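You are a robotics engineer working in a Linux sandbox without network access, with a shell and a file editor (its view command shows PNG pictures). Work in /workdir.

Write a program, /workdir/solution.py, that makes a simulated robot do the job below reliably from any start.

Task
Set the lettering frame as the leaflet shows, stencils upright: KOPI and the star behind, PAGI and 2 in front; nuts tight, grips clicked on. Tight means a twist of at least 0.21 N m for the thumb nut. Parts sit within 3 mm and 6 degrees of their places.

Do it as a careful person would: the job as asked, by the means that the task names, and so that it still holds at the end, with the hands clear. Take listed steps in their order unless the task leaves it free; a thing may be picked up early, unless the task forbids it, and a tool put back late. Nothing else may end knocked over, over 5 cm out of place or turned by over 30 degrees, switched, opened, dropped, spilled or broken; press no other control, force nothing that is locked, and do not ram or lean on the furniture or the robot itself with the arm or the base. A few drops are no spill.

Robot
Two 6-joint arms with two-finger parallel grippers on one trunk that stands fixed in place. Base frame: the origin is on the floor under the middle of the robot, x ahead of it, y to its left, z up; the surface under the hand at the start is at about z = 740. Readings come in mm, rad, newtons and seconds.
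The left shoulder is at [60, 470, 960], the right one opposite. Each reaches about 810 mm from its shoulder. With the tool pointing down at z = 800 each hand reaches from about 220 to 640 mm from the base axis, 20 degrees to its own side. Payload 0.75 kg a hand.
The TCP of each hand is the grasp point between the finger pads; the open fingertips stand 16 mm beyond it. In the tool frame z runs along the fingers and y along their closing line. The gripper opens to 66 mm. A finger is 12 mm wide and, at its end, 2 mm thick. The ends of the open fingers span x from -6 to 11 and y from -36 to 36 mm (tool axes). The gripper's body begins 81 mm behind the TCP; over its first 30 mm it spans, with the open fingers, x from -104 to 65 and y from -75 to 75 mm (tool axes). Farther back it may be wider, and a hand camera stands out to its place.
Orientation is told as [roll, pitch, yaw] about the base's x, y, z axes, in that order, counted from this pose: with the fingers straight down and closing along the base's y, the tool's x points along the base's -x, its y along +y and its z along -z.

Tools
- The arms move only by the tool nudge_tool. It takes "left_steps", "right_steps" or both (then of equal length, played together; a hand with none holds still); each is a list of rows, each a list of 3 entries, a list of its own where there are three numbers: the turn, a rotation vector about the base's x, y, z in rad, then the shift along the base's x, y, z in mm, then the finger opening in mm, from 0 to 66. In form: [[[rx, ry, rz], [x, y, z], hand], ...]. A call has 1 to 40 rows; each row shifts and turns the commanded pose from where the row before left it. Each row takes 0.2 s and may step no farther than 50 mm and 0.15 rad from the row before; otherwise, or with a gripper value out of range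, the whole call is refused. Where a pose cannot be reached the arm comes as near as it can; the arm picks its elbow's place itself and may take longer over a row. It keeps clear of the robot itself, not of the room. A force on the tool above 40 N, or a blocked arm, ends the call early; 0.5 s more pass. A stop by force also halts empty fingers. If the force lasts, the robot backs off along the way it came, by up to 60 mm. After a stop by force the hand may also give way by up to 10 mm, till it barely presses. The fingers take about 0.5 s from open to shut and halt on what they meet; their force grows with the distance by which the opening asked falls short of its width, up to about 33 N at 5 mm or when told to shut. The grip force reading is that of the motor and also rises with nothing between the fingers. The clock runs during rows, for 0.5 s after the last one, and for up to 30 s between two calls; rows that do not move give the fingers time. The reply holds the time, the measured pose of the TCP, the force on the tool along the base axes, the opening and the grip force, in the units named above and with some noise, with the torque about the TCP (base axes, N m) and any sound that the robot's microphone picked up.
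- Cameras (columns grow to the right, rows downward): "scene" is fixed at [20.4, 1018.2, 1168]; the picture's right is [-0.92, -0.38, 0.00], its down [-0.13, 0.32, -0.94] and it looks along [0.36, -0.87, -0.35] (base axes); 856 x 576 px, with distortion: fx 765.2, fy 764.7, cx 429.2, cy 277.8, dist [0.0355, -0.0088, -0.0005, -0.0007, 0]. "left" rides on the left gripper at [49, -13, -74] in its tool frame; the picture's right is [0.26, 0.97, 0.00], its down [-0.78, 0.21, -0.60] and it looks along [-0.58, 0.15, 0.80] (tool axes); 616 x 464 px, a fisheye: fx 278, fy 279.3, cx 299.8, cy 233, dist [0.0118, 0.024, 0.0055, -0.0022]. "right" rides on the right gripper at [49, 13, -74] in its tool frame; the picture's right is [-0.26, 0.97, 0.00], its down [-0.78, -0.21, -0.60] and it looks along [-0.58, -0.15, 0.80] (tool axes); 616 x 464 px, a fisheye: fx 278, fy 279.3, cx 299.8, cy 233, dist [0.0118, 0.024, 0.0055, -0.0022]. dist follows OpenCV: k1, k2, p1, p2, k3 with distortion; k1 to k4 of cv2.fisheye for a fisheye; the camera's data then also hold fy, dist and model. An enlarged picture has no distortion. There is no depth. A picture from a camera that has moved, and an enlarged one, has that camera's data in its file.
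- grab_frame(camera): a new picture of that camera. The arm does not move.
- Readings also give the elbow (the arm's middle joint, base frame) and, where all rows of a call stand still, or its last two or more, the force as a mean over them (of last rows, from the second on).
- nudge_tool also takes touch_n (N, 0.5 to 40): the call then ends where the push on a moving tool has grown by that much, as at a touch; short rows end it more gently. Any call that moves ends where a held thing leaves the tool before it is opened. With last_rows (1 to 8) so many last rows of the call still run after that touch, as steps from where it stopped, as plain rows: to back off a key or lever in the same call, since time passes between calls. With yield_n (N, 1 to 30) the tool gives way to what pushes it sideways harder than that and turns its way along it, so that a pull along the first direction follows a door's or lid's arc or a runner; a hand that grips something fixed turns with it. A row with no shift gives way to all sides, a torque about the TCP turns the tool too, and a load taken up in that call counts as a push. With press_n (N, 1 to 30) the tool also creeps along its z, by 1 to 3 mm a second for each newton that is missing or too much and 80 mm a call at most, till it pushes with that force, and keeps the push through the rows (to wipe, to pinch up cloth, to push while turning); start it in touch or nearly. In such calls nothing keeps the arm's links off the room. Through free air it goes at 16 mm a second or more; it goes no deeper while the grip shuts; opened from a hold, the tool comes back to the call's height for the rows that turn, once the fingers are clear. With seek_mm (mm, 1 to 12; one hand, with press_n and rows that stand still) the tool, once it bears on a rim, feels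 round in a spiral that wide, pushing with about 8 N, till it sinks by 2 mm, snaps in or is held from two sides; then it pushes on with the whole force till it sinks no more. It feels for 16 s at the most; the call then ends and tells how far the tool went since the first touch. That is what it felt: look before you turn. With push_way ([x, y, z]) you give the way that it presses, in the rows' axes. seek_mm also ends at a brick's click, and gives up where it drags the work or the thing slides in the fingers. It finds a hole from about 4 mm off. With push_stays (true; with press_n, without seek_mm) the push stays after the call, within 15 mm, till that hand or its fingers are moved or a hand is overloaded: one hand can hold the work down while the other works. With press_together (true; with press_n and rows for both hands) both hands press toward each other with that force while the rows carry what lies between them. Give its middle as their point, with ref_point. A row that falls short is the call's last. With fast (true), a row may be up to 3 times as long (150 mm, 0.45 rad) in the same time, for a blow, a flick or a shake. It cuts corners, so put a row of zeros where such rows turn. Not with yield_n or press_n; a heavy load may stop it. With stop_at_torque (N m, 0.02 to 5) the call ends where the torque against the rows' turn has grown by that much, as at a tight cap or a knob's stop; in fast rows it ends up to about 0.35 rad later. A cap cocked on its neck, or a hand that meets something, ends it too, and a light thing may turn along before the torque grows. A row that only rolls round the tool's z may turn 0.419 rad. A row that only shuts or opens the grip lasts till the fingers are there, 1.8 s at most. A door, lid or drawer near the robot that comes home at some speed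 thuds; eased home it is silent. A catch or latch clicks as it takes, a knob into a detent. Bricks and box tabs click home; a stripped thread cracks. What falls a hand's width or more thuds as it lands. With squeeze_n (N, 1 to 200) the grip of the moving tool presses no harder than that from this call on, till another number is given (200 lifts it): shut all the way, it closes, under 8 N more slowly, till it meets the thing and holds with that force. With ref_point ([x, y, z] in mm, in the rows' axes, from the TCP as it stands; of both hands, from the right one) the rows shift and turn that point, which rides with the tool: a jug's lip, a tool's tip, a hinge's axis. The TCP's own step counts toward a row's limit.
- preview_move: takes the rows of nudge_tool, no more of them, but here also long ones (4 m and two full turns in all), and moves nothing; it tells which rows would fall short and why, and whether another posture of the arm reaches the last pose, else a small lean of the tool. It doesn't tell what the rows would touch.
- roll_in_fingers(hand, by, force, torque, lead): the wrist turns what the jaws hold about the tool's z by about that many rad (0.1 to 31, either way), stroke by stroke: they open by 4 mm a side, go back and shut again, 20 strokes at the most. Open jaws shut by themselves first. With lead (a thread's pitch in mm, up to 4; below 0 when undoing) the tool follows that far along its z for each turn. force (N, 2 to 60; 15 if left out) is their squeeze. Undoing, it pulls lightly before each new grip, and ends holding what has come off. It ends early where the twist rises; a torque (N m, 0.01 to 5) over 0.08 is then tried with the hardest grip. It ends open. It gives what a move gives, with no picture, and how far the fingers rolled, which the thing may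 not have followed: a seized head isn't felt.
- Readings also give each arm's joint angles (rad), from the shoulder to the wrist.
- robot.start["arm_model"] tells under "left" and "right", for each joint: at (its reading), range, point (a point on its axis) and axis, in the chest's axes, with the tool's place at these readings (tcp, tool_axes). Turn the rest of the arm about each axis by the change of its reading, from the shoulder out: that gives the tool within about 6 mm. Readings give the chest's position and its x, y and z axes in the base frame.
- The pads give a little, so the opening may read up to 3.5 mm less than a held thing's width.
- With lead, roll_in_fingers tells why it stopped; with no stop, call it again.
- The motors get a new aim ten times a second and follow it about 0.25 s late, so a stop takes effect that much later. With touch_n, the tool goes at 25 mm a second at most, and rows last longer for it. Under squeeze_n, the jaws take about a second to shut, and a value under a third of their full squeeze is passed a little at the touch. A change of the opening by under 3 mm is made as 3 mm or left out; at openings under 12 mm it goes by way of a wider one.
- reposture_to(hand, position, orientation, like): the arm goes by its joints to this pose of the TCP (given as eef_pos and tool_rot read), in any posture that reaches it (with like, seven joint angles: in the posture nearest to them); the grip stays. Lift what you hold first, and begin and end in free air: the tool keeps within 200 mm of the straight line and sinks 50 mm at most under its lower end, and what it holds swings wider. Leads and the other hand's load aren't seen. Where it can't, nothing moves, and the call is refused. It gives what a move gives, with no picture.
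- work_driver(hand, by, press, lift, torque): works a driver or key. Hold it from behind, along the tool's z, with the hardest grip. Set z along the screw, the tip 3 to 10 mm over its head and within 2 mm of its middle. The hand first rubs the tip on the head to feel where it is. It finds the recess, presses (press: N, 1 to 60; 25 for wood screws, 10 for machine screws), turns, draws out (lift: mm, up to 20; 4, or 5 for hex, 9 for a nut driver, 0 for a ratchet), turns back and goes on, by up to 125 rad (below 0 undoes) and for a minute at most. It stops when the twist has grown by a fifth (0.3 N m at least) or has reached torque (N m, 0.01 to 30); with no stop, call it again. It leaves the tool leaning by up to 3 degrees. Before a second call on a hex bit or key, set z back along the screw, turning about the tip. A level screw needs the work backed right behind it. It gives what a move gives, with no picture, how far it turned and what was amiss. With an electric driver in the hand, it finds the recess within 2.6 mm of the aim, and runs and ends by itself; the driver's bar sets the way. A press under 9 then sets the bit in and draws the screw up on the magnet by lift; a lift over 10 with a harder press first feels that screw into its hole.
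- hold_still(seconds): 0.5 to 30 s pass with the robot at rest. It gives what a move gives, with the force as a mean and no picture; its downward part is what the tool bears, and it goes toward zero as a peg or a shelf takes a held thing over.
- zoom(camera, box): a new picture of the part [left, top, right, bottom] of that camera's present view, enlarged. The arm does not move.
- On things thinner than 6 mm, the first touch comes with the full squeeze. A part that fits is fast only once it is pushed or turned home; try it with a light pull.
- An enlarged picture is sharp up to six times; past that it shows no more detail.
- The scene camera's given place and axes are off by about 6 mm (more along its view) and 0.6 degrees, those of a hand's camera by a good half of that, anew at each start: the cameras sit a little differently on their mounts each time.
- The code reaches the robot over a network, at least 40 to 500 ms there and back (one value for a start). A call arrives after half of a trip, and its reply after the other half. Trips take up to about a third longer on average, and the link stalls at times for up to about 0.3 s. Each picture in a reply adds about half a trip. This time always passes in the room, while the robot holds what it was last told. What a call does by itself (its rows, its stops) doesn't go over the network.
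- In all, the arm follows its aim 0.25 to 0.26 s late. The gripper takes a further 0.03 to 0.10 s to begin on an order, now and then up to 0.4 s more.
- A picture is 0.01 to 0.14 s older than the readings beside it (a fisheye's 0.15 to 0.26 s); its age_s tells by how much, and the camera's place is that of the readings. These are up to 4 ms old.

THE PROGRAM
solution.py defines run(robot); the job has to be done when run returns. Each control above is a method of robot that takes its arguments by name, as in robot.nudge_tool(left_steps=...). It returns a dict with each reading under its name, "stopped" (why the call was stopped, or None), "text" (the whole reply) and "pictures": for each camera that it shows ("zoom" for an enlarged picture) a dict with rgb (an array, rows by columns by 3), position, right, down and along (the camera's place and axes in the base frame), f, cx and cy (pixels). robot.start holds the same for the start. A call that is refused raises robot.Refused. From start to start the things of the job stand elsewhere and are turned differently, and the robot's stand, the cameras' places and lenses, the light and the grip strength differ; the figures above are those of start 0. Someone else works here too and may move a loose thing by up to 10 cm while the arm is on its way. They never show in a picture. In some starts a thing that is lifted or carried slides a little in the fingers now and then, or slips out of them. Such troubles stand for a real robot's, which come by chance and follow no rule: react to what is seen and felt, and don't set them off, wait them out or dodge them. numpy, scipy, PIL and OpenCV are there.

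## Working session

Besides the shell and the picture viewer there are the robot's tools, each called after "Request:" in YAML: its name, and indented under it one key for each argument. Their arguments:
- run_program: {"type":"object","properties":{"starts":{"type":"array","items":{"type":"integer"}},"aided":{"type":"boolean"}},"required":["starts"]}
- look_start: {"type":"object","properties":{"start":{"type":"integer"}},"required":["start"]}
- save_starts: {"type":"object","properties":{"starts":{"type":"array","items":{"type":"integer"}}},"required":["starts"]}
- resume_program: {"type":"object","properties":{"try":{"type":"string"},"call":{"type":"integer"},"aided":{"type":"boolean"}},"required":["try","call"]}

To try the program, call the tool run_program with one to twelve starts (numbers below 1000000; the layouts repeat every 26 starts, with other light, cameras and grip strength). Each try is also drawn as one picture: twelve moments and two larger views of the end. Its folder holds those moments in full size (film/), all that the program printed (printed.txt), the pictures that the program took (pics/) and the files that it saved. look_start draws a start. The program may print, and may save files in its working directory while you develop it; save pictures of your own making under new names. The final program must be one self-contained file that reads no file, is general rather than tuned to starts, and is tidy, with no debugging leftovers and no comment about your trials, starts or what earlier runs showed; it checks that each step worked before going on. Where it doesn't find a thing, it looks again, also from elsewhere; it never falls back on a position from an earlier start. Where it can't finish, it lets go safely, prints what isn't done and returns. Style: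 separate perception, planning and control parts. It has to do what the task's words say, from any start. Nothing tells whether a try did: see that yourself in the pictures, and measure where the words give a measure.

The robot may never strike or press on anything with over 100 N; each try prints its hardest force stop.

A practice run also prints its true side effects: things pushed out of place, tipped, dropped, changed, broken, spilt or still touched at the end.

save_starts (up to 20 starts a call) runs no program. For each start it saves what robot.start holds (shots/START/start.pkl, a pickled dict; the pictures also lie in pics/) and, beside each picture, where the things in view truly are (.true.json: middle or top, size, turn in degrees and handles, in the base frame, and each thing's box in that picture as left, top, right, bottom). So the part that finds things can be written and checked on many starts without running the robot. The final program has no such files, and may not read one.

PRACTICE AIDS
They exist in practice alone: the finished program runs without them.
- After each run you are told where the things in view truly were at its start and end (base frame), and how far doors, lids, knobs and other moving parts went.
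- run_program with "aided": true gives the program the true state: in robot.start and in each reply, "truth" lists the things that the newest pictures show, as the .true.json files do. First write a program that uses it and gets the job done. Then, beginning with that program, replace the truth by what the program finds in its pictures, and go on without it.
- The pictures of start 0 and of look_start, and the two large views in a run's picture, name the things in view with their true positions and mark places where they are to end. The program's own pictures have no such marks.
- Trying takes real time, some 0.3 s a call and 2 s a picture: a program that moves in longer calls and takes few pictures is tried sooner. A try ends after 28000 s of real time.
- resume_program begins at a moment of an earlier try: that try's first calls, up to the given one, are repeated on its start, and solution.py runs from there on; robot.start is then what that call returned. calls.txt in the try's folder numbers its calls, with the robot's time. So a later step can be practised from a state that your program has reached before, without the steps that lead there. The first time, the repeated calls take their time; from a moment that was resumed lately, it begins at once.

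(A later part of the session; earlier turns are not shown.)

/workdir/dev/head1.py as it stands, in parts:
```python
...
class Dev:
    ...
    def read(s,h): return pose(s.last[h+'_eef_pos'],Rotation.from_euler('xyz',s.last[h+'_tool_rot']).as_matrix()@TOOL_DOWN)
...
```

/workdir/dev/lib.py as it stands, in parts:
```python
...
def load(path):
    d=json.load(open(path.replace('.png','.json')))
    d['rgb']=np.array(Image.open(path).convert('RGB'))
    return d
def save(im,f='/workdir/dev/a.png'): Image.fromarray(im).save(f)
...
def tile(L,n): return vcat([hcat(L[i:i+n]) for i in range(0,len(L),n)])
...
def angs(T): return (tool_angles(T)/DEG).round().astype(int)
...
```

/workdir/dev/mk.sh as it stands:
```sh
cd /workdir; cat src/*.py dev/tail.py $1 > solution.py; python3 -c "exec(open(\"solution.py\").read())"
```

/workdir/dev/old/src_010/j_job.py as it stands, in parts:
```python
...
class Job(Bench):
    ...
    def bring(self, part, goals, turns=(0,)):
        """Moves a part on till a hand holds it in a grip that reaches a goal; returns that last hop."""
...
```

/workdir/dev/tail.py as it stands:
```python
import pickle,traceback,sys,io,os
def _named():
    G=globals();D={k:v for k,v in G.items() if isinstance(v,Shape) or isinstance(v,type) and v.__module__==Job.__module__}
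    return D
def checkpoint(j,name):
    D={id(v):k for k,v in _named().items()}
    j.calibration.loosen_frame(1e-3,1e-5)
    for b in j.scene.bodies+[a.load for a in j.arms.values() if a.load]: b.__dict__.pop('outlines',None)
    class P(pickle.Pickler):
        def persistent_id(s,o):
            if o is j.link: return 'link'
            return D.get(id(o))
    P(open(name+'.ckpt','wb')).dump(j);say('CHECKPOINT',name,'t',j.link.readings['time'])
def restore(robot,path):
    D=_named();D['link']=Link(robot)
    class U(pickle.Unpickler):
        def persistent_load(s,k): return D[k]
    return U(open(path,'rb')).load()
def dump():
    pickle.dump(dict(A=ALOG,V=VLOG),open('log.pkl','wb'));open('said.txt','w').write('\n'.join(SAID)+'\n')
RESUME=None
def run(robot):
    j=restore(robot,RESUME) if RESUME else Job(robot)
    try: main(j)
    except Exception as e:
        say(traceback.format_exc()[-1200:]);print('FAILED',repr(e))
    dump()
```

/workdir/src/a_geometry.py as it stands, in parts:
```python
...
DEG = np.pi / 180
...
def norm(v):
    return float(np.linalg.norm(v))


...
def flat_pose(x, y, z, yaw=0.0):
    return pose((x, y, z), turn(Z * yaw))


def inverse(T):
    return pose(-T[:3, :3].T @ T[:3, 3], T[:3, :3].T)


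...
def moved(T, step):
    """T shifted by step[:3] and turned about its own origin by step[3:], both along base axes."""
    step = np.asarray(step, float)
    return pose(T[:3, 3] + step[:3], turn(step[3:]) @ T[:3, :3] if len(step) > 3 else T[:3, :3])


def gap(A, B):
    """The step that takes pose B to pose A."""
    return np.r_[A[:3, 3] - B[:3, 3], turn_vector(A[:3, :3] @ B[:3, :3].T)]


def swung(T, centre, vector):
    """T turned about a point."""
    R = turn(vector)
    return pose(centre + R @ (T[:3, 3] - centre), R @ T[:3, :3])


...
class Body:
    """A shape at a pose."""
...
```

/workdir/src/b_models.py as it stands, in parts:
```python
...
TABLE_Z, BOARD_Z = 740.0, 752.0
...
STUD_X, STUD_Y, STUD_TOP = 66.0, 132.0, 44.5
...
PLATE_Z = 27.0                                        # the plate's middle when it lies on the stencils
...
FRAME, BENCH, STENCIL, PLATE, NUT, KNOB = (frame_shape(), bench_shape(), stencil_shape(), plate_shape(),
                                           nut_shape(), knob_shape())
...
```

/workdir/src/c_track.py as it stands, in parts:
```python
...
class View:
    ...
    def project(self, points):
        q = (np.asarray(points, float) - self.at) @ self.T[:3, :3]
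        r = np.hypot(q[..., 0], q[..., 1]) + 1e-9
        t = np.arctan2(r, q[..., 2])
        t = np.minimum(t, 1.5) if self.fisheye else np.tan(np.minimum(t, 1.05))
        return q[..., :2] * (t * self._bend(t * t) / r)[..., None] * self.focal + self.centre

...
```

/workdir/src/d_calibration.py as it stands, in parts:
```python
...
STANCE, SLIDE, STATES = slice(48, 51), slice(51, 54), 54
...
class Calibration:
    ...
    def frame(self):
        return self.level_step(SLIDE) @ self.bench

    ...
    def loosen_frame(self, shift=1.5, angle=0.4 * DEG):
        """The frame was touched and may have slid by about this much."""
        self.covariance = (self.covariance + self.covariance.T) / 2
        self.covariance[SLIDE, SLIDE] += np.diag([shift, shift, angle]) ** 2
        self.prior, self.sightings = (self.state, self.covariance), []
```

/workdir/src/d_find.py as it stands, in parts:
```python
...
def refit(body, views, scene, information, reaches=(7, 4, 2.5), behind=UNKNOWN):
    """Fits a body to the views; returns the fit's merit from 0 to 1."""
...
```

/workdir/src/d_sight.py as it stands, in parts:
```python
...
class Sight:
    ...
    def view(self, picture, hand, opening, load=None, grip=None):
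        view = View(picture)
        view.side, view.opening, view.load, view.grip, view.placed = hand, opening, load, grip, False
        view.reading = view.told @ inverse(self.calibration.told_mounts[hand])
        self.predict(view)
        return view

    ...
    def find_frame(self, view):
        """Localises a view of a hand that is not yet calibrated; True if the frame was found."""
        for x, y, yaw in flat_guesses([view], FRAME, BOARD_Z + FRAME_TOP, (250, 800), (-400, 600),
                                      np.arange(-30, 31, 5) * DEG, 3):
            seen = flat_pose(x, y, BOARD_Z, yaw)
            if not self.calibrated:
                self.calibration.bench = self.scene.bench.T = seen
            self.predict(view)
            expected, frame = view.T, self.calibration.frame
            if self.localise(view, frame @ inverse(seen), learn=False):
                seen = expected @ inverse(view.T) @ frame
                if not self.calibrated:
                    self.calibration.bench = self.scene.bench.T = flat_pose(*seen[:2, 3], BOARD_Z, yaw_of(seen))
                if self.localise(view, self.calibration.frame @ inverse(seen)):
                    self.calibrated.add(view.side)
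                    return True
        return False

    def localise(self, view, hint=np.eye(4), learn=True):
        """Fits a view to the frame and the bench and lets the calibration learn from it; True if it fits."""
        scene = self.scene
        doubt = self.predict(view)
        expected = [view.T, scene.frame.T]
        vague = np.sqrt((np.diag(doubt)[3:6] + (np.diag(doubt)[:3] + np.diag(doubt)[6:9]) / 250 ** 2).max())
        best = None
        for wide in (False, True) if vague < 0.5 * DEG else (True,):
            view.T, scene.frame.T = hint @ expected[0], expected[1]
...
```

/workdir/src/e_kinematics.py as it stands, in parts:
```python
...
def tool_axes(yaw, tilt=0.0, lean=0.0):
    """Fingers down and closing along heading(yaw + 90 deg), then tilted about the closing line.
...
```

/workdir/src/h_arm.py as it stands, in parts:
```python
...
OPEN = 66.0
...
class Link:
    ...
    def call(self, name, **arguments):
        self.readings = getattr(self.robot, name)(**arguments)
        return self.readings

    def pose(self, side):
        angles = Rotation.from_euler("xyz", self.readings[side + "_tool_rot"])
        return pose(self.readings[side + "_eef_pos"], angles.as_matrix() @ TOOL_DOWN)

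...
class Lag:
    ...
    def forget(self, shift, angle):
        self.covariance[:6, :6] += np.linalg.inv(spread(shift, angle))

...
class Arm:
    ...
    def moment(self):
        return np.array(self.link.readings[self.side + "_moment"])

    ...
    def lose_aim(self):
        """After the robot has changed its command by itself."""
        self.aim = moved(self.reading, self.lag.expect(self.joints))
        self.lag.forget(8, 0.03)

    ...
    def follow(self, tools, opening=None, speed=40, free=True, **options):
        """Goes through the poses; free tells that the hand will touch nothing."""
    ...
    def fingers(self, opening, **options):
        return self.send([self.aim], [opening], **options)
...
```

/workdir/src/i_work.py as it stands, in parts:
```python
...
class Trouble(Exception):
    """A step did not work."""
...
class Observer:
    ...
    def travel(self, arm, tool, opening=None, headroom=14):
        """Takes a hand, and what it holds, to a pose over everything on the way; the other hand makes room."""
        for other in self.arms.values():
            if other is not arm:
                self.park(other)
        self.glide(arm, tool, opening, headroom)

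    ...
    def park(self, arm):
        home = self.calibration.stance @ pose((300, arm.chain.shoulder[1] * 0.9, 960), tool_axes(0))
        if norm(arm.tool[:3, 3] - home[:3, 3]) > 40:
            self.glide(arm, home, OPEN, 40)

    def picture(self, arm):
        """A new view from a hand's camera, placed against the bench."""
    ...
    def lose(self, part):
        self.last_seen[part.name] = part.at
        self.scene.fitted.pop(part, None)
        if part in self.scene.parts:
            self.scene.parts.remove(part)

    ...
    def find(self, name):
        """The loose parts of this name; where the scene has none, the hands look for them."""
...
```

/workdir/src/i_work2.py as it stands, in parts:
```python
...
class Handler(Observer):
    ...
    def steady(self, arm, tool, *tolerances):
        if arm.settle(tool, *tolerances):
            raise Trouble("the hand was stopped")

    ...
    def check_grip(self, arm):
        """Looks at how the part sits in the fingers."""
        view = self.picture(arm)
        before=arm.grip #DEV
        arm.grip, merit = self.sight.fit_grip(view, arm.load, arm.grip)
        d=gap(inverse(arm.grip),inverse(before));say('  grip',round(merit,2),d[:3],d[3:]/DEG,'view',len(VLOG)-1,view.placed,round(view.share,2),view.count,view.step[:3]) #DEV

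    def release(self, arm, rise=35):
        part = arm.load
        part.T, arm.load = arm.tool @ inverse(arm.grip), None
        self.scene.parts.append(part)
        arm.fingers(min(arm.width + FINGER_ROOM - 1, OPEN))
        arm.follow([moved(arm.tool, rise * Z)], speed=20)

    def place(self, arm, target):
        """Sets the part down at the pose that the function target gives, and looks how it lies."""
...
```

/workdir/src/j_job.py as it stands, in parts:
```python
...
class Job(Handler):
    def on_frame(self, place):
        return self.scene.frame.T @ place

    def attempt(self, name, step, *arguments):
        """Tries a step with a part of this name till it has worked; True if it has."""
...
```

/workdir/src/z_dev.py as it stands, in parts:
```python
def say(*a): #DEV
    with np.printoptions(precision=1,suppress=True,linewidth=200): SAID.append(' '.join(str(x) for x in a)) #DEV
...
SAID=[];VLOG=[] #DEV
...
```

Request:
run_program:
  starts: [1]

```text
start 1: the program ran to its end; ended at 29 s after 21 calls; force stops 0; side effects: none; picture: runs/013_start1/film.png
truly, at the start (base frame, mm): letter k stencil middle [513.0, -162.0, 760.0], turned -90.0 degrees; letter o stencil middle [347.0, -234.0, 760.0], turned -90.0 degrees; letter p stencil middle [596.0, -90.0, 760.0], turned -90.0 degrees; letter i stencil middle [430.0, -162.0, 760.0], turned -90.0 degrees; star stencil middle [596.0, -234.0, 760.0], turned -90.0 degrees; letter p stencil middle [347.0, -90.0, 760.0], turned -90.0 degrees; letter a stencil middle [430.0, -234.0, 760.0], turned -90.0 degrees; letter g stencil middle [596.0, -162.0, 760.0], turned -90.0 degrees; letter i stencil middle [513.0, -77.0, 760.0], turned -44.0 degrees; number two stencil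 middle [332.0, -159.0, 760.0], turned 139.0 degrees; clamp plate middle [471.0, 485.0, 765.0], turned 0.0 degrees; thumb nut middle [320.0, 300.0, 760.0], turned 149.0 degrees; thumb nut middle [353.0, 167.0, 760.0], turned 69.0 degrees; thumb nut middle [289.0, 139.0, 754.0], turned -90.0 degrees; thumb nut middle [295.0, 46.0, 752.0], turned 101.0 degrees; lifting grip middle [376.0, 324.0, 765.0], turned -23.0 degrees
truly, at the end (base frame, mm): letter k stencil middle [513.0, -162.0, 760.0], turned -90.0 degrees; letter o stencil middle [347.0, -234.0, 760.0], turned -90.0 degrees; letter p stencil middle [596.0, -90.0, 760.0], turned -90.0 degrees; letter i stencil middle [430.0, -162.0, 760.0], turned -90.0 degrees; star stencil middle [596.0, -234.0, 760.0], turned -90.0 degrees; letter p stencil middle [347.0, -90.0, 760.0], turned -90.0 degrees; letter a stencil middle [430.0, -234.0, 760.0], turned -90.0 degrees; letter g stencil middle [596.0, -162.0, 760.0], turned -90.0 degrees; letter i stencil middle [513.0, -77.0, 760.0], turned -44.0 degrees; number two stencil middle [332.0, -159.0, 760.0], turned 139.0 degrees; clamp plate middle [471.0, 485.0, 765.0], turned 0.0 degrees; thumb nut middle [320.0, 300.0, 760.0], turned 149.0 degrees; thumb nut middle [353.0, 167.0, 760.0], turned 69.0 degrees; thumb nut middle [289.0, 139.0, 754.0], turned -90.0 degrees; thumb nut middle [295.0, 46.0, 752.0], turned 101.0 degrees; lifting grip middle [353.0, -8.0, 772.0], turned -90.0 degrees
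in tool [-65.9 128.7  32.5] aim-read [ 0.2 -0.1 -4.7] F [-1.2 -0.1  3.2] M [ -8. -19.   5.] off [-0.6  1.3 -7.7] 7.7
pull tool [-65.9 128.8  32.4] aim-read [-3.8 -0.2 -4.6] F [ 8.9 -2.8  5.5] M [17. 23.  3.] off [-0.6  1.3 -7.7] 7.7
pull tool [-66.7 129.   32.5] aim-read [-7.  -0.4 -4.6] F [12.2 -5.   2.8] M [ 3. 32.  0.] off [-0.6  1.3 -7.7] 7.7
pull tool [-70.3 129.1  32.6] aim-read [-7.4 -0.5 -4.7] F [12.7 -5.4  3.8] M [ 1. 26.  3.] off [-0.6  1.3 -7.7] 7.7
pull tool [-73.4 129.2  32.4] aim-read [-8.3 -0.6 -4.6] F [13.  -4.7  1.4] M [ 1. 31.  3.] off [-0.6  1.3 -7.7] 7.7
pull tool [-78.7 128.9  32.3] aim-read [-7.1 -0.4 -4.5] F [12.8 -5.   1.1] M [ 3. 24.  5.] off [-0.6  1.3 -7.7] 7.7
pull tool [-83.1 129.1  32.5] aim-read [-6.7 -0.6 -4.7] F [13.  -4.4  2. ] M [ 1. 22.  4.] off [-0.6  1.3 -7.7] 7.7
open tool [-84.2 129.7  30.3] aim-read [ 1.1 -0.8 -4.3] F [-3.2  0.1  1.4] M [ -7. -17.   1.] off [-0.6  1.3 -7.7] 29.7
up tool [-85.  130.4  69.6] aim-read [ 7.5 -4.4  7.9] F [ 0.6 -0.1 -4.8] M [-12. -11.   4.] off [-0.6  1.2 -7.7] 29.7
slide [-2.   8.1  6.4] [-13.6  -1.3  -7.5]
```

View /workdir/runs/013_start1/film.png

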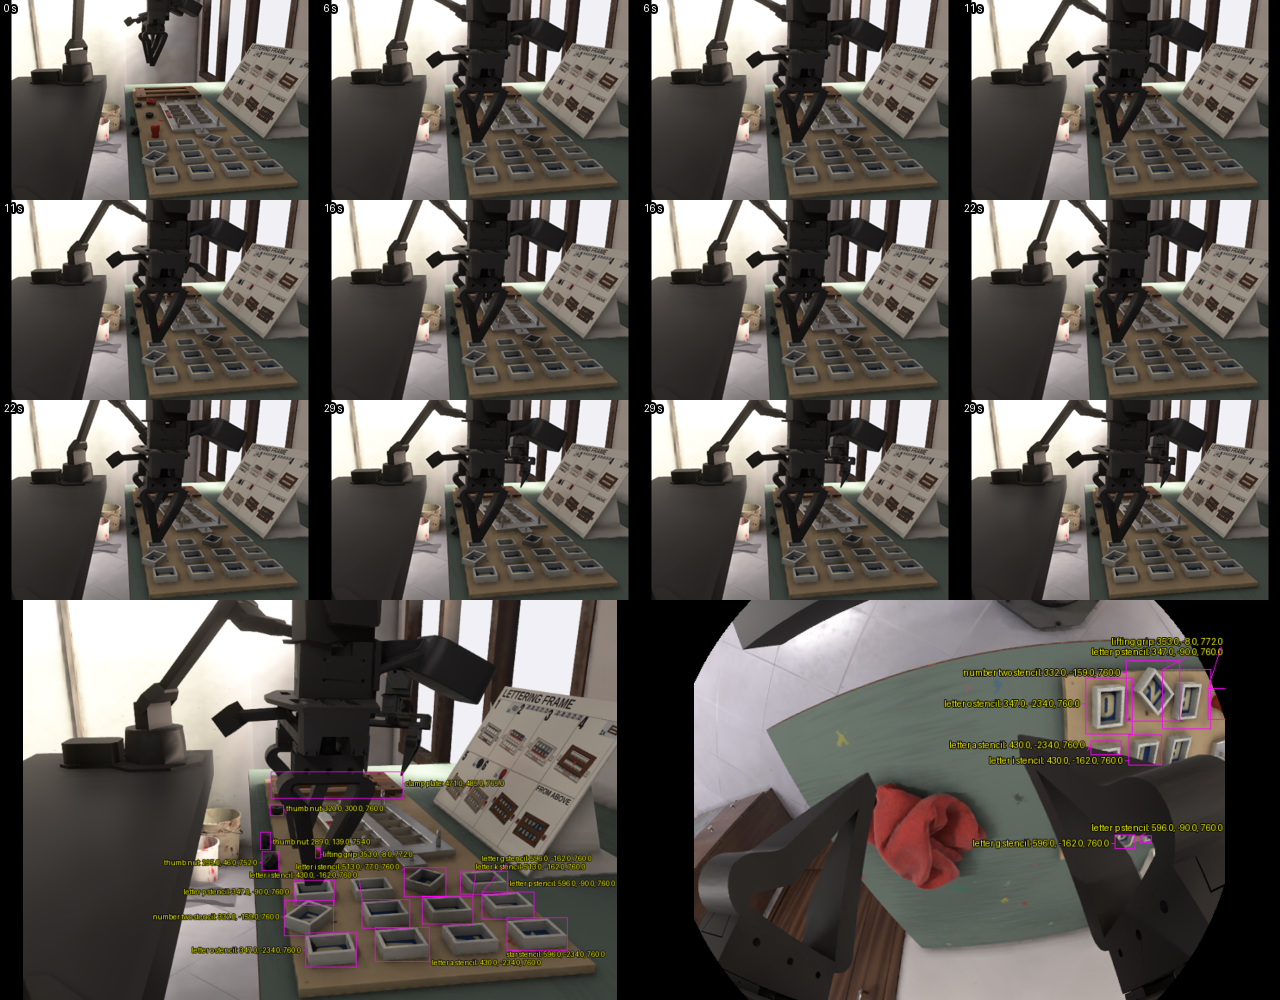

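```bash
cd /workdir && python3 - <<'EOF'
p='/workdir/src/d_sight.py';s=open(p).read()
a=s.index("            seen = flat_pose(x, y, BOARD_Z, yaw)\n");b=s.index("    def localise")
s=s[:a]+'''            seen = flat_pose(x, y, BOARD_Z, yaw)
            if not self.calibrated:
                self.calibration.bench = self.scene.bench.T = seen
            if self.localise(view, self.calibration.frame @ inverse(seen)):
                self.calibrated.add(view.side)
                return True
        return False

'''+s[b:]
open(p,'w').write(s)
p='/workdir/src/j_job.py';s=open(p).read()
s+='''
    def set_plate(self, parts, shun):
        plate, seat = parts[0], pose((0, 0, PLATE_Z))
        slats = Body(PLATE, moved(plate.T, -9 * Z))
        hop = self.bring(plate, [(self.on_frame(seat), 0)], shun=shun)
        self.scene.kept_free.append(slats)
        arm = self.arms[hop.side]
        arm.lag.forget(3, 0.005)
        if (self.on_frame(seat) @ arm.grip)[:3, 1] @ hop.place[:3, 1] < 0:
            seat = seat @ flat_pose(0, 0, 0, np.pi)
        above = STUD_TOP + 5 - PLATE_Z

        def tool(height):
            return moved(self.on_frame(seat) @ arm.grip, height * Z)

        self.travel(arm, tool(above + 14), headroom=10)
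        for _ in range(3):
            self.check_grip(arm)
            self.steady(arm, tool(above + 6), 1.0, 2.5, 0.5 * DEG)
            self.check_grip(arm)
            self.steady(arm, tool(above + 4), 0.8, 2.0, 0.4 * DEG)
            say('  hover',gap(arm.tool,tool(above+4))*[1,1,1,57,57,57]) #DEV
            arm.follow([tool(above - 9)], speed=3, free=False)
            say('  down1',gap(arm.tool,tool(0))*[1,1,1,57,57,57],arm.force) #DEV
            if gap(arm.tool, tool(above))[2] < -4:
                break
            arm.follow([tool(above + 10)], speed=8)
            self.calibration.loosen_frame()
        else:
            raise Trouble("the plate does not go over the studs")
        arm.follow([tool(-4)], speed=4, free=False)
        say('  down2',gap(arm.tool,tool(0))*[1,1,1,57,57,57],arm.force) #DEV
        self.release(arm, 50)
        arm.lag.forget(3, 0.005)
        self.calibration.loosen_frame()
        plate.T = self.on_frame(seat)
        if not self.refit(plate, [self.picture(arm)], firm=False):
            self.lose(plate)
            raise Trouble("the plate is not on the frame")
        miss = gap(plate.T, self.on_frame(seat))
        say('  seated',round(plate.merit,2),miss[:3],miss[3:]/DEG,'slide',self.calibration.state[SLIDE]*[1,1,57.3],'view',len(VLOG)-1) #DEV
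        if norm(miss[:2]) > 4 or miss[2] > 3 or norm(miss[3:]) > 2 * DEG:
            raise Trouble("the plate has not sunk onto the stencils")
        self.scene.fitted[plate] = moved(seat, np.r_[miss[:2], 0, 0, 0, miss[5]])
'''
open(p,'w').write(s)
EOF
cat > dev/exp6.py <<'EOF'
RESUME='/workdir/runs/011_start2/stencils.ckpt'
def main(j):
    ok=j.attempt('plate',j.set_plate);print('plate',ok)
    for a in j.arms.values(): j.park(a)
    checkpoint(j,'plate');print('\n'.join(SAID[-24:]))
EOF
sh dev/mk.sh dev/exp6.py; tail -2 runs/011_start2/calls.txt
```

```text
282 419.0 s grab_frame
283 422.9 s nudge_tool
```

Request:
resume_program:
  try: "011_start2"
  call: 283

```text
start 2: the program ran to its end; ended at 452 s after 24 calls; force stops 0; side effects: none; picture: runs/014_start2/film.png
truly, at the start (base frame, mm): letter k stencil middle [463.0, -162.0, 760.0], turned -90.0 degrees; letter o stencil middle [297.0, -234.0, 760.0], turned -90.0 degrees; letter p stencil middle [546.0, -90.0, 760.0], turned -90.0 degrees; letter i stencil middle [380.0, -162.0, 760.0], turned -90.0 degrees; star stencil middle [546.0, -234.0, 760.0], turned -90.0 degrees; letter p stencil middle [297.0, -90.0, 760.0], turned -90.0 degrees; letter a stencil middle [380.0, -234.0, 760.0], turned -90.0 degrees; letter g stencil middle [546.0, -162.0, 760.0], turned -90.0 degrees; letter i stencil middle [463.0, -90.0, 760.0], turned -90.0 degrees; number two stencil middle [297.0, -162.0, 760.0], turned -90.0 degrees; clamp plate middle [421.0, 485.0, 765.0], turned 0.0 degrees; thumb nut middle [321.0, 196.0, 760.0], turned 5.0 degrees; thumb nut middle [312.0, 319.0, 760.0], turned 1.0 degrees; thumb nut middle [302.0, 99.0, 760.0], turned -73.0 degrees; thumb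 nut middle [284.0, 41.0, 760.0], turned 135.0 degrees; lifting grip middle [226.0, 391.0, 753.0], turned 166.0 degrees
truly, at the end (base frame, mm): letter k stencil middle [490.0, 249.0, 766.0], turned -90.0 degrees; letter o stencil middle [490.0, 205.0, 766.0], turned -90.0 degrees; letter p stencil middle [490.0, 160.0, 766.0], turned -90.0 degrees; letter i stencil middle [412.0, 116.0, 766.0], turned -90.0 degrees; star stencil middle [490.0, 71.0, 766.0], turned -90.0 degrees; letter p stencil middle [411.0, 249.0, 766.0], turned -90.0 degrees; letter a stencil middle [412.0, 204.0, 766.0], turned -90.0 degrees; letter g stencil middle [412.0, 161.0, 766.0], turned -90.0 degrees; letter i stencil middle [490.0, 116.0, 766.0], turned -89.0 degrees; number two stencil middle [412.0, 71.0, 766.0], turned -90.0 degrees; clamp plate middle [450.0, 160.0, 779.0], turned 90.0 degrees; thumb nut middle [321.0, 196.0, 760.0], turned 5.0 degrees; thumb nut middle [312.0, 319.0, 760.0], turned 1.0 degrees; thumb nut middle [302.0, 99.0, 760.0], turned -73.0 degrees; thumb nut middle [284.0, 41.0, 760.0], turned 135.0 degrees; lifting grip middle [226.0, 391.0, 753.0], turned 166.0 degrees
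plate True
pick plate left 33 [ 0 -8  0] seen 0.89 [ 0.3  1.4 -1.5] t 425.4
  miss [-0.1  0.5 -1.2] opening 32.6 shift [ 0.4 -0.5  0. ]
  grip 0.85 [ 0.2 -0.1 -1.1] [0.2 0.2 0.1] view 1 True 1.0 46 [-0.  -0.1 -0. ]
  grip 0.87 [ 0.3 -0.   0. ] [-0.  -0.1  0.1] view 2 True 1.0 37 [-0.  -0.1 -0.1]
  hover [ 0.1 -0.8  0.  -0.   0.   0.1]
  down1 [-1.1  0.7 14.   0.2  0.1  0.3] [ 1.1 -0.9  0.3]
  down2 [-0.8  0.9  1.1  0.1  0.   0.2] [-5.   3.   9.2]
  seated 0.89 [-0.5  0.4  0.3] [0.1 0.  0. ] slide [-0.2  0.3 -0.1] view 3
CHECKPOINT plate t 451.6
```

```bash
cd /workdir && tail -2 runs/014_start2/calls.txt; cat > dev/exp7.py <<'EOF'
RESUME='/workdir/runs/014_start2/plate.ckpt'
def st(j,arm,tag,ref):
    g=gap(arm.tool@inverse(arm.grip),ref);say(tag,g[:3],(g[3:]/DEG).round(),'lag',gap(arm.aim,arm.reading)[:3],'F',arm.force,'M',arm.moment.round(2)*100,arm.opening)
def zoomat(j,arm,p,r,name):
    v=j.picture(arm);c=v.project(p);b=[int(c[0]-r),int(c[1]-r),int(c[0]+r),int(c[1]+r)]
    z=j.link.robot.zoom(camera=arm.side,box=b)['pictures']['zoom'];pickle.dump((z,v.T,v.told,j.scene.frame.T),open(name+'.pkl','wb'))
def main(j):
    seat=pose((-66,132,STUD_TOP+8));nut=min(j.find('nut'),key=lambda p:norm(p.at-j.on_frame(seat)[:3,3]))
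    hop=j.bring(nut,[(j.on_frame(seat),0)],turns=(0,-45*DEG,-90*DEG),shun=[]);arm=j.arms[hop.side]
    seat=inverse(j.scene.frame.T)@hop.place@inverse(hop.grip);S=lambda:j.on_frame(seat)
    j.travel(arm,moved(S()@arm.grip,25*Z));j.check_grip(arm);zoomat(j,arm,S()[:3,3],70,'hover')
    j.steady(arm,moved(S()@arm.grip,4*Z),.6,2);st(j,arm,'hover',S())
    for d in (0,-4,-8,-12):
        arm.follow([moved(S()@arm.grip,d*Z)],speed=3,free=False);st(j,arm,'down %d'%d,S())
    c=S()[:3,3]
    for a in (30,60,90):
        arm.follow([swung(moved(S()@arm.grip,-10*Z),c,-Z*b*DEG) for b in (a-20,a-10,a)],free=False);st(j,arm,'turn %d'%a,S())
    T=swung(S()@arm.grip,c,-Z*90*DEG)
    arm.follow([moved(T,-2*Z)],free=False);st(j,arm,'ease',S())
    arm.fingers(40);st(j,arm,'open',S());g=arm.grip;arm.load=None
    arm.follow([moved(T,30*Z)]);zoomat(j,arm,c,70,'on')
    T=pose(c+Z*11,tool_axes(60*DEG));arm.follow([moved(T,20*Z)]);j.steady(arm,T,.6,1.5)
    for k in range(4):
        r=j.link.call('roll_in_fingers',hand=arm.side,by=20,lead=1.25,torque=.3);say(r['stopped'],r['text'][:330],'t',r['time']);say((inverse(j.scene.frame.T)@arm.tool)[:3,3],angs(arm.tool),arm.moment*100,arm.opening)
        if k==0: say([k for k in r])
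    arm.lose_aim();arm.follow([moved(arm.tool,10*Z)],OPEN);say(arm.lag.state[:6]);arm.follow([moved(arm.tool,25*Z)]);j.calibration.loosen_frame(3,.02);zoomat(j,arm,c,70,'end');say('slide',j.calibration.state[SLIDE]*[1,1,57])
    print('\n'.join(SAID[-30:]))
EOF
sh dev/mk.sh dev/exp7.py
```

```text
306 448.0 s grab_frame
307 451.6 s nudge_tool
```

Request:
resume_program:
  try: "014_start2"
  call: 307

```text
start 2: the program ran to its end; ended at 574 s after 52 calls; force stops 0; side effects: none; picture: runs/015_start2/film.png
truly, at the start (base frame, mm): letter k stencil middle [463.0, -162.0, 760.0], turned -90.0 degrees; letter o stencil middle [297.0, -234.0, 760.0], turned -90.0 degrees; letter p stencil middle [546.0, -90.0, 760.0], turned -90.0 degrees; letter i stencil middle [380.0, -162.0, 760.0], turned -90.0 degrees; star stencil middle [546.0, -234.0, 760.0], turned -90.0 degrees; letter p stencil middle [297.0, -90.0, 760.0], turned -90.0 degrees; letter a stencil middle [380.0, -234.0, 760.0], turned -90.0 degrees; letter g stencil middle [546.0, -162.0, 760.0], turned -90.0 degrees; letter i stencil middle [463.0, -90.0, 760.0], turned -90.0 degrees; number two stencil middle [297.0, -162.0, 760.0], turned -90.0 degrees; clamp plate middle [421.0, 485.0, 765.0], turned 0.0 degrees; thumb nut middle [321.0, 196.0, 760.0], turned 5.0 degrees; thumb nut middle [312.0, 319.0, 760.0], turned 1.0 degrees; thumb nut middle [302.0, 99.0, 760.0], turned -73.0 degrees; thumb nut middle [284.0, 41.0, 760.0], turned 135.0 degrees; lifting grip middle [226.0, 391.0, 753.0], turned 166.0 degrees
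truly, at the end (base frame, mm): letter k stencil middle [488.0, 249.0, 766.0], turned -89.0 degrees; letter o stencil middle [488.0, 205.0, 766.0], turned -89.0 degrees; letter p stencil middle [489.0, 159.0, 766.0], turned -89.0 degrees; letter i stencil middle [411.0, 115.0, 766.0], turned -90.0 degrees; star stencil middle [490.0, 71.0, 766.0], turned -90.0 degrees; letter p stencil middle [409.0, 248.0, 766.0], turned -89.0 degrees; letter a stencil middle [410.0, 203.0, 766.0], turned -89.0 degrees; letter g stencil middle [411.0, 160.0, 766.0], turned -90.0 degrees; letter i stencil middle [489.0, 115.0, 766.0], turned -89.0 degrees; number two stencil middle [412.0, 70.0, 766.0], turned -89.0 degrees; clamp plate middle [449.0, 160.0, 779.0], turned 91.0 degrees; thumb nut middle [321.0, 196.0, 760.0], turned 5.0 degrees; thumb nut middle [382.0, 291.0, 799.0], turned -113.0 degrees; thumb nut middle [302.0, 99.0, 760.0], turned -73.0 degrees; thumb nut middle [284.0, 41.0, 760.0], turned 135.0 degrees; lifting grip middle [226.0, 391.0, 753.0], turned 166.0 degrees
 8.2] F [  2.8  -3.2 -13.4] M [-28. -43.  -5.] 26.8
open [-3.2 -0.5 -3.5] [ -0.   0. -90.] lag [ 7.5 -4.   7.8] F [-1.4  1.3 -0.4] M [-10. -15.  -8.] 39.8
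  [3] left NOT PLACED 0.48 33 2 [-0.1 -0.1 -0.2] [ 0.1  0.1 -0. ]
the jaws are shut, and hold nothing time: 565.2
left_eef_pos: [393.0, 275.1, 841.3]
left_tool_rot: [-0.126, -0.11, -2.967]
left_contact_force: [6.2, -3.8, -2.1]
left_mean force: [6.16, -3.64, -2.15]
left_moment: [0.04, 0.17, 0.01]
left_opening: 0.0
left_finger_force: 18.7
left_joint angles: [0.541, 0.408, 0.0, 1.778, -0.026, 1.119, -2.419]
left_elbow: [209.0, 380. t 565.2
[-58.5 112.4  88.9] [-171    5   -6] [ 4. 17.  1.] 0.0
['stopped', 'text', 'time', 'left_eef_pos', 'left_tool_rot', 'left_contact_force', 'left_mean force', 'left_moment', 'left_opening', 'left_finger_force', 'left_joint angles', 'left_elbow', 'right_eef_pos', 'right_tool_rot', 'right_contact_force', 'right_mean force', 'right_moment', 'right_opening', 'right_finger_force', 'right_joint angles', 'right_elbow', 'chest position', 'chest axes', 'fingers rolled', 'strokes', 'pictures']
the jaws are shut, and hold nothing time: 567.3
left_eef_pos: [393.0, 275.1, 841.3]
left_tool_rot: [-0.126, -0.11, -2.967]
left_contact_force: [6.6, -3.0, -1.3]
left_mean force: [5.78, -3.34, -2.39]
left_moment: [0.02, 0.16, 0.02]
left_opening: 0.0
left_finger_force: 18.4
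left_joint angles: [0.541, 0.408, 0.0, 1.778, -0.026, 1.119, -2.419]
left_elbow: [209.0, 380. t 567.3
[-58.5 112.4  88.9] [-171    5   -6] [ 2. 16.  2.] 0.0
the jaws are shut, and hold nothing time: 569.4
left_eef_pos: [393.0, 275.1, 841.3]
left_tool_rot: [-0.126, -0.11, -2.967]
left_contact_force: [6.5, -3.1, -1.7]
left_mean force: [5.75, -3.56, -2.1]
left_moment: [0.06, 0.11, 0.02]
left_opening: 0.0
left_finger_force: 18.5
left_joint angles: [0.541, 0.408, 0.0, 1.778, -0.026, 1.119, -2.419]
left_elbow: [209.0, 380.0 t 569.4
[-58.5 112.4  88.9] [-171    5   -6] [ 6. 11.  2.] 0.0
the jaws are shut, and hold nothing time: 571.5
left_eef_pos: [393.0, 275.1, 841.3]
left_tool_rot: [-0.126, -0.11, -2.967]
left_contact_force: [6.0, -4.1, -2.5]
left_mean force: [5.78, -3.24, -2.38]
left_moment: [0.04, 0.14, 0.05]
left_opening: 0.0
left_finger_force: 18.7
left_joint angles: [0.541, 0.408, 0.0, 1.778, -0.026, 1.119, -2.419]
left_elbow: [209.0, 380. t 571.5
[-58.5 112.4  88.9] [-171    5   -6] [ 4. 14.  5.] 0.0
[ 26.3 -38.    9.1  -0.    0.3   0.4]
  [4] left NOT PLACED 0.93 41 2 [ 0.1 -0.  -0.2] [-0.  -0.1 -0. ]
slide [-0.2 -0.5 -0.1]
```

```bash
cd /workdir && head -22 runs/015_start2/said.txt | cut -c1-200; tail -32 runs/015_start2/calls.txt | tr '\n' ';'; cat > dev/zs.py <<'EOF'
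exec(open('/workdir/dev/lib.py').read())
run=sorted(_g.glob(f'/workdir/runs/{sys.argv[1]}*'))[-1]
save(tile([pickle.load(open(f'{run}/{n}.pkl','rb'))[0]['rgb'] for n in sys.argv[2:]],3))
EOF
python3 dev/zs.py 015 hover on end
```

```text
pick nut left 27.5 [-21  -7   0] seen 0.64 [-1.  -0.6 -0.5] t 453.8
  miss [-0.7  1.3 -0.6] opening 26.8 shift [-0.1 -0.1  0. ]
  grip 0.66 [ 0.5 -0.3 -0.4] [-0.   0.6 -0.3] view 1 True 0.9 43 [-0.2  0.1  0. ]
hover [0.1 0.4 4.2] [ 0.  0. -0.] lag [ 0.7 -2.9 -5.6] F [ 1.4 -0.9  1.6] M [ 9. 10. -1.] 26.8
down 0 [-0.4  0.3  0.7] [-0. -0. -0.] lag [ 0.3 -2.7 -6.6] F [ 1.7 -0.6  2. ] M [14. 13. -2.] 26.8
down -4 [-0.8  0.5 -3.5] [-0. -0. -0.] lag [ 1.1 -3.  -6.1] F [1.2 0.2 5.4] M [12.  9.  0.] 26.8
down -8 [-0.6  0.6 -3.6] [ 0.  0. -0.] lag [ 2.8 -3.9 -8.9] F [-9.2  5.  15. ] M [-14. -15.   2.] 26.8
down -12 [-0.5  0.7 -3.7] [ 0.  0. -0.] lag [  2.1  -3.5 -13.1] F [-8.4  5.8 24.3] M [21. 40.  2.] 26.8
turn 30 [-0.6  0.4 -3.8] [ -0.  -0. -29.] lag [ 5.3 -4.9  0.4] F [ 2.1 -1.   4.6] M [-6. 49. 10.] 26.8
turn 60 [-0.3  0.4 -3.9] [ -0.  -1. -60.] lag [ 4.8 -5.   0.2] F [ 0.8 -0.4  3.2] M [ 7. 12.  5.] 26.8
turn 90 [ 0.2  0.5 -4.2] [  0.  -0. -90.] lag [ 4.3 -4.6  0.1] F [ 1.8 -1.7  3.4] M [16. 14.  6.] 26.8
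ease [-2.3 -0.7 -3.9] [ -0.   0. -90.] lag [ 6.7 -3.8  8.2] F [  2.8  -3.2 -13.4] M [-28. -43.  -5.] 26.8
open [-3.2 -0.5 -3.5] [ -0.   0. -90.] lag [ 7.5 -4.   7.8] F [-1.4  1.3 -0.4] M [-10. -15.  -8.] 39.8
  [3] left NOT PLACED 0.48 33 2 [-0.1 -0.1 -0.2] [ 0.1  0.1 -0. ]
the jaws are shut, and hold nothing time: 565.2
left_eef_pos: [393.0, 275.1, 841.3]
left_tool_rot: [-0.126, -0.11, -2.967]
left_contact_force: [6.2, -3.8, -2.1]
left_mean force: [6.16, -3.64, -2.15]
left_moment: [0.04, 0.17, 0.01]
left_opening: 0.0
left_finger_force: 18.7
328 472.4 s nudge_tool;329 474.1 s nudge_tool;330 474.9 s nudge_tool;331 476.5 s nudge_tool;332 477.3 s nudge_tool;333 477.4 s grab_frame;334 477.7 s zoom;335 480.6 s nudge_tool;336 488.4 s nudge_tool;337 489.6 s nudge_tool;338 498.5 s nudge_tool;339 500.1 s nudge_tool;340 508.8 s nudge_tool;341 510.4 s nudge_tool;342 519.0 s nudge_tool;343 520.5 s nudge_tool;344 529.1 s nudge_tool;345 530.5 s nudge_tool;346 539.2 s nudge_tool;347 540.6 s nudge_tool;348 549.2 s nudge_tool;349 550.6 s nudge_tool;350 559.3 s nudge_tool;351 561.9 s nudge_tool;352 565.2 s roll_in_fingers;353 567.3 s roll_in_fingers;354 569.4 s roll_in_fingers;355 571.5 s roll_in_fingers;356 572.8 s nudge_tool;357 573.6 s nudge_tool;358 573.7 s grab_frame;359 574.0 s zoom;
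```

View /workdir/dev/a.png

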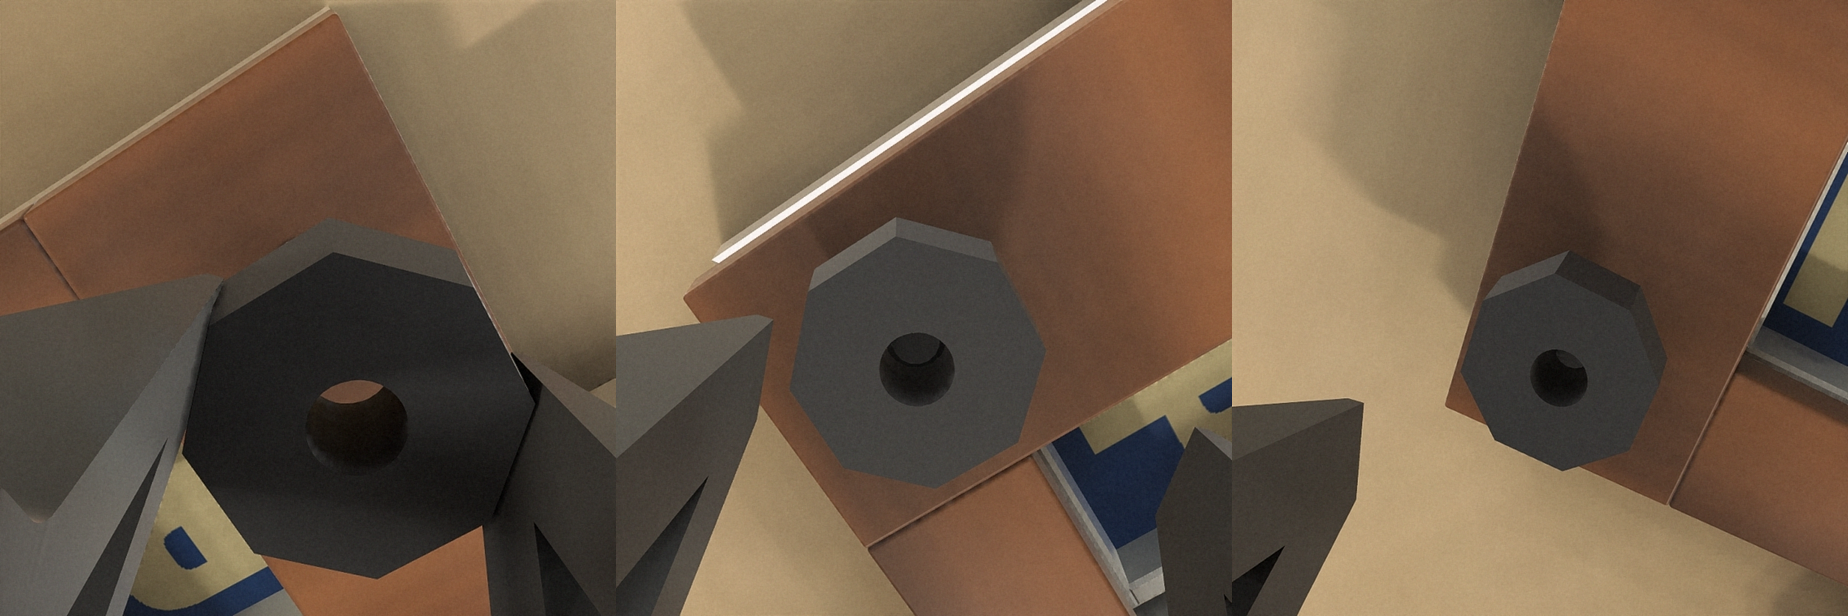

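```bash
cd /workdir && cat >> dev/tail.py <<'EOF'
def st(j,arm,tag,ref):
    g=gap(arm.tool@inverse(arm.grip),ref);say(tag,g[:3],(g[3:]/DEG).round(),'lag',gap(arm.aim,arm.reading)[:3],'F',arm.force,'M',arm.moment.round(2)*100,arm.opening)
def zoomat(j,arm,p,r,name):
    v=j.picture(arm);c=v.project(p);b=[int(c[0]-r),int(c[1]-r),int(c[0]+r),int(c[1]+r)]
    z=j.link.robot.zoom(camera=arm.side,box=b)['pictures']['zoom'];pickle.dump((z,v.T,v.told,j.scene.frame.T),open(name+'.pkl','wb'))
def brief(r): return [l for l in r['text'].split('\n') if not l.startswith(('left_','right_','chest'))]
EOF
cat > dev/exp7.py <<'EOF'
RESUME='/workdir/runs/014_start2/plate.ckpt'
def main(j):
    seat=pose((-66,132,STUD_TOP+8));nut=min(j.find('nut'),key=lambda p:norm(p.at-j.on_frame(seat)[:3,3]))
    hop=j.bring(nut,[(j.on_frame(seat),0)],turns=(0,-45*DEG,-90*DEG),shun=[]);arm=j.arms[hop.side]
    seat=inverse(j.scene.frame.T)@hop.place@inverse(hop.grip);S=lambda:j.on_frame(seat)
    j.travel(arm,moved(S()@arm.grip,25*Z));j.check_grip(arm)
    j.steady(arm,moved(S()@arm.grip,4*Z),.6,2)
    arm.follow([moved(S()@arm.grip,-6*Z)],speed=3,free=False);st(j,arm,'down',S())
    c=S()[:3,3]
    arm.follow([swung(moved(S()@arm.grip,-6*Z),c,-Z*b*DEG) for b in range(10,91,10)],free=False);st(j,arm,'turn',S())
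    T=swung(S()@arm.grip,c,-Z*90*DEG)
    arm.fingers(40);st(j,arm,'open',S());g=arm.grip;arm.load=None
    arm.follow([moved(T,30*Z)]);j.c=c;checkpoint(j,'nuton')
    T=pose(c+Z*7,tool_axes(30*DEG));j.travel(arm,moved(T,20*Z),40);j.steady(arm,T,.6,1.5)
    for k in range(4):
        r=j.link.call('roll_in_fingers',hand=arm.side,by=15,lead=1.25,torque=.3);say(brief(r));say((inverse(j.scene.frame.T)@arm.tool)[:3,3],angs(arm.tool),arm.moment*100,arm.opening)
        if r['stopped'] or r['fingers rolled']<14: break
    arm.lose_aim();arm.follow([moved(arm.tool,10*Z)],OPEN);say(arm.lag.state[:6]);arm.follow([moved(arm.tool,25*Z)]);j.calibration.loosen_frame(3,.02);zoomat(j,arm,c,70,'end');say('slide',j.calibration.state[SLIDE]*[1,1,57])
    print('\n'.join(SAID[-22:]))
EOF
sh dev/mk.sh dev/exp7.py
```

```text
(no output)
```

Request:
resume_program:
  try: "014_start2"
  call: 307

```text
start 2: the program ran to its end; ended at 558 s after 30 calls; force stops 0; side effects: none; picture: runs/016_start2/film.png
truly, at the start (base frame, mm): letter k stencil middle [463.0, -162.0, 760.0], turned -90.0 degrees; letter o stencil middle [297.0, -234.0, 760.0], turned -90.0 degrees; letter p stencil middle [546.0, -90.0, 760.0], turned -90.0 degrees; letter i stencil middle [380.0, -162.0, 760.0], turned -90.0 degrees; star stencil middle [546.0, -234.0, 760.0], turned -90.0 degrees; letter p stencil middle [297.0, -90.0, 760.0], turned -90.0 degrees; letter a stencil middle [380.0, -234.0, 760.0], turned -90.0 degrees; letter g stencil middle [546.0, -162.0, 760.0], turned -90.0 degrees; letter i stencil middle [463.0, -90.0, 760.0], turned -90.0 degrees; number two stencil middle [297.0, -162.0, 760.0], turned -90.0 degrees; clamp plate middle [421.0, 485.0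, 765.0], turned 0.0 degrees; thumb nut middle [321.0, 196.0, 760.0], turned 5.0 degrees; thumb nut middle [312.0, 319.0, 760.0], turned 1.0 degrees; thumb nut middle [302.0, 99.0, 760.0], turned -73.0 degrees; thumb nut middle [284.0, 41.0, 760.0], turned 135.0 degrees; lifting grip middle [226.0, 391.0, 753.0], turned 166.0 degrees
truly, at the end (base frame, mm): letter k stencil middle [490.0, 249.0, 766.0], turned -90.0 degrees; letter o stencil middle [490.0, 205.0, 766.0], turned -90.0 degrees; letter p stencil middle [490.0, 159.0, 766.0], turned -90.0 degrees; letter i stencil middle [412.0, 116.0, 766.0], turned -90.0 degrees; star stencil middle [490.0, 71.0, 766.0], turned -90.0 degrees; letter p stencil middle [411.0, 249.0, 766.0], turned -90.0 degrees; letter a stencil middle [412.0, 204.0, 766.0], turned -90.0 degrees; letter g stencil middle [412.0, 160.0, 766.0], turned -90.0 degrees; letter i stencil middle [490.0, 115.0, 766.0], turned -89.0 degrees; number two stencil middle [412.0, 71.0, 766.0], turned -90.0 degrees; clamp plate middle [450.0, 160.0, 779.0], turned 90.0 degrees; thumb nut middle [321.0, 196.0, 760.0], turned 5.0 degrees; thumb nut middle [385.0, 292.0, 797.0], turned -115.0 degrees; thumb nut middle [302.0, 99.0, 760.0], turned -73.0 degrees; thumb nut middle [284.0, 41.0, 760.0], turned 135.0 degrees; lifting grip middle [226.0, 391.0, 753.0], turned 166.0 degrees
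pick nut left 27.5 [-21  -7   0] seen 0.72 [-0.5 -0.7 -0.3] t 453.9
  miss [-0.5  0.5  0.3] opening 27.1 shift [ 0.5 -0.   0.3]
  grip 0.61 [ 0.  -0.1 -0.4] [-0.   0.8 -0. ] view 1 True 0.64 32 [-0.1  0.1  0.1]
down [ 0.2  0.3 -3.7] [-0. -0.  0.] lag [ 0.5 -2.9 -7.5] F [-0.9  0.6  9.6] M [ 5. 21. -3.] 27.1
turn [ 0.4  0.3 -3.7] [  0.  -0. -90.] lag [ 3.5 -4.   3.3] F [ 6.5 -3.4 -4.7] M [11.  2. -3.] 26.8
open [ 0.1  0.5 -3.6] [  0.   0. -90.] lag [ 3.8 -4.1  3.2] F [-1.9  1.3  0. ] M [ -9. -15.  -5.] 39.8
CHECKPOINT nuton t 473.1
['time: 556.5', 'fingers rolled: 12.531', 'strokes: 5']
[-65.2 132.4  50.6] [179  -3   1] [ 9. 16.  2.] 66.0
[ 2.7 -0.8 -2.9 -0.   0.  -0. ]
slide [-0.3 -0.6 -0.1]
```

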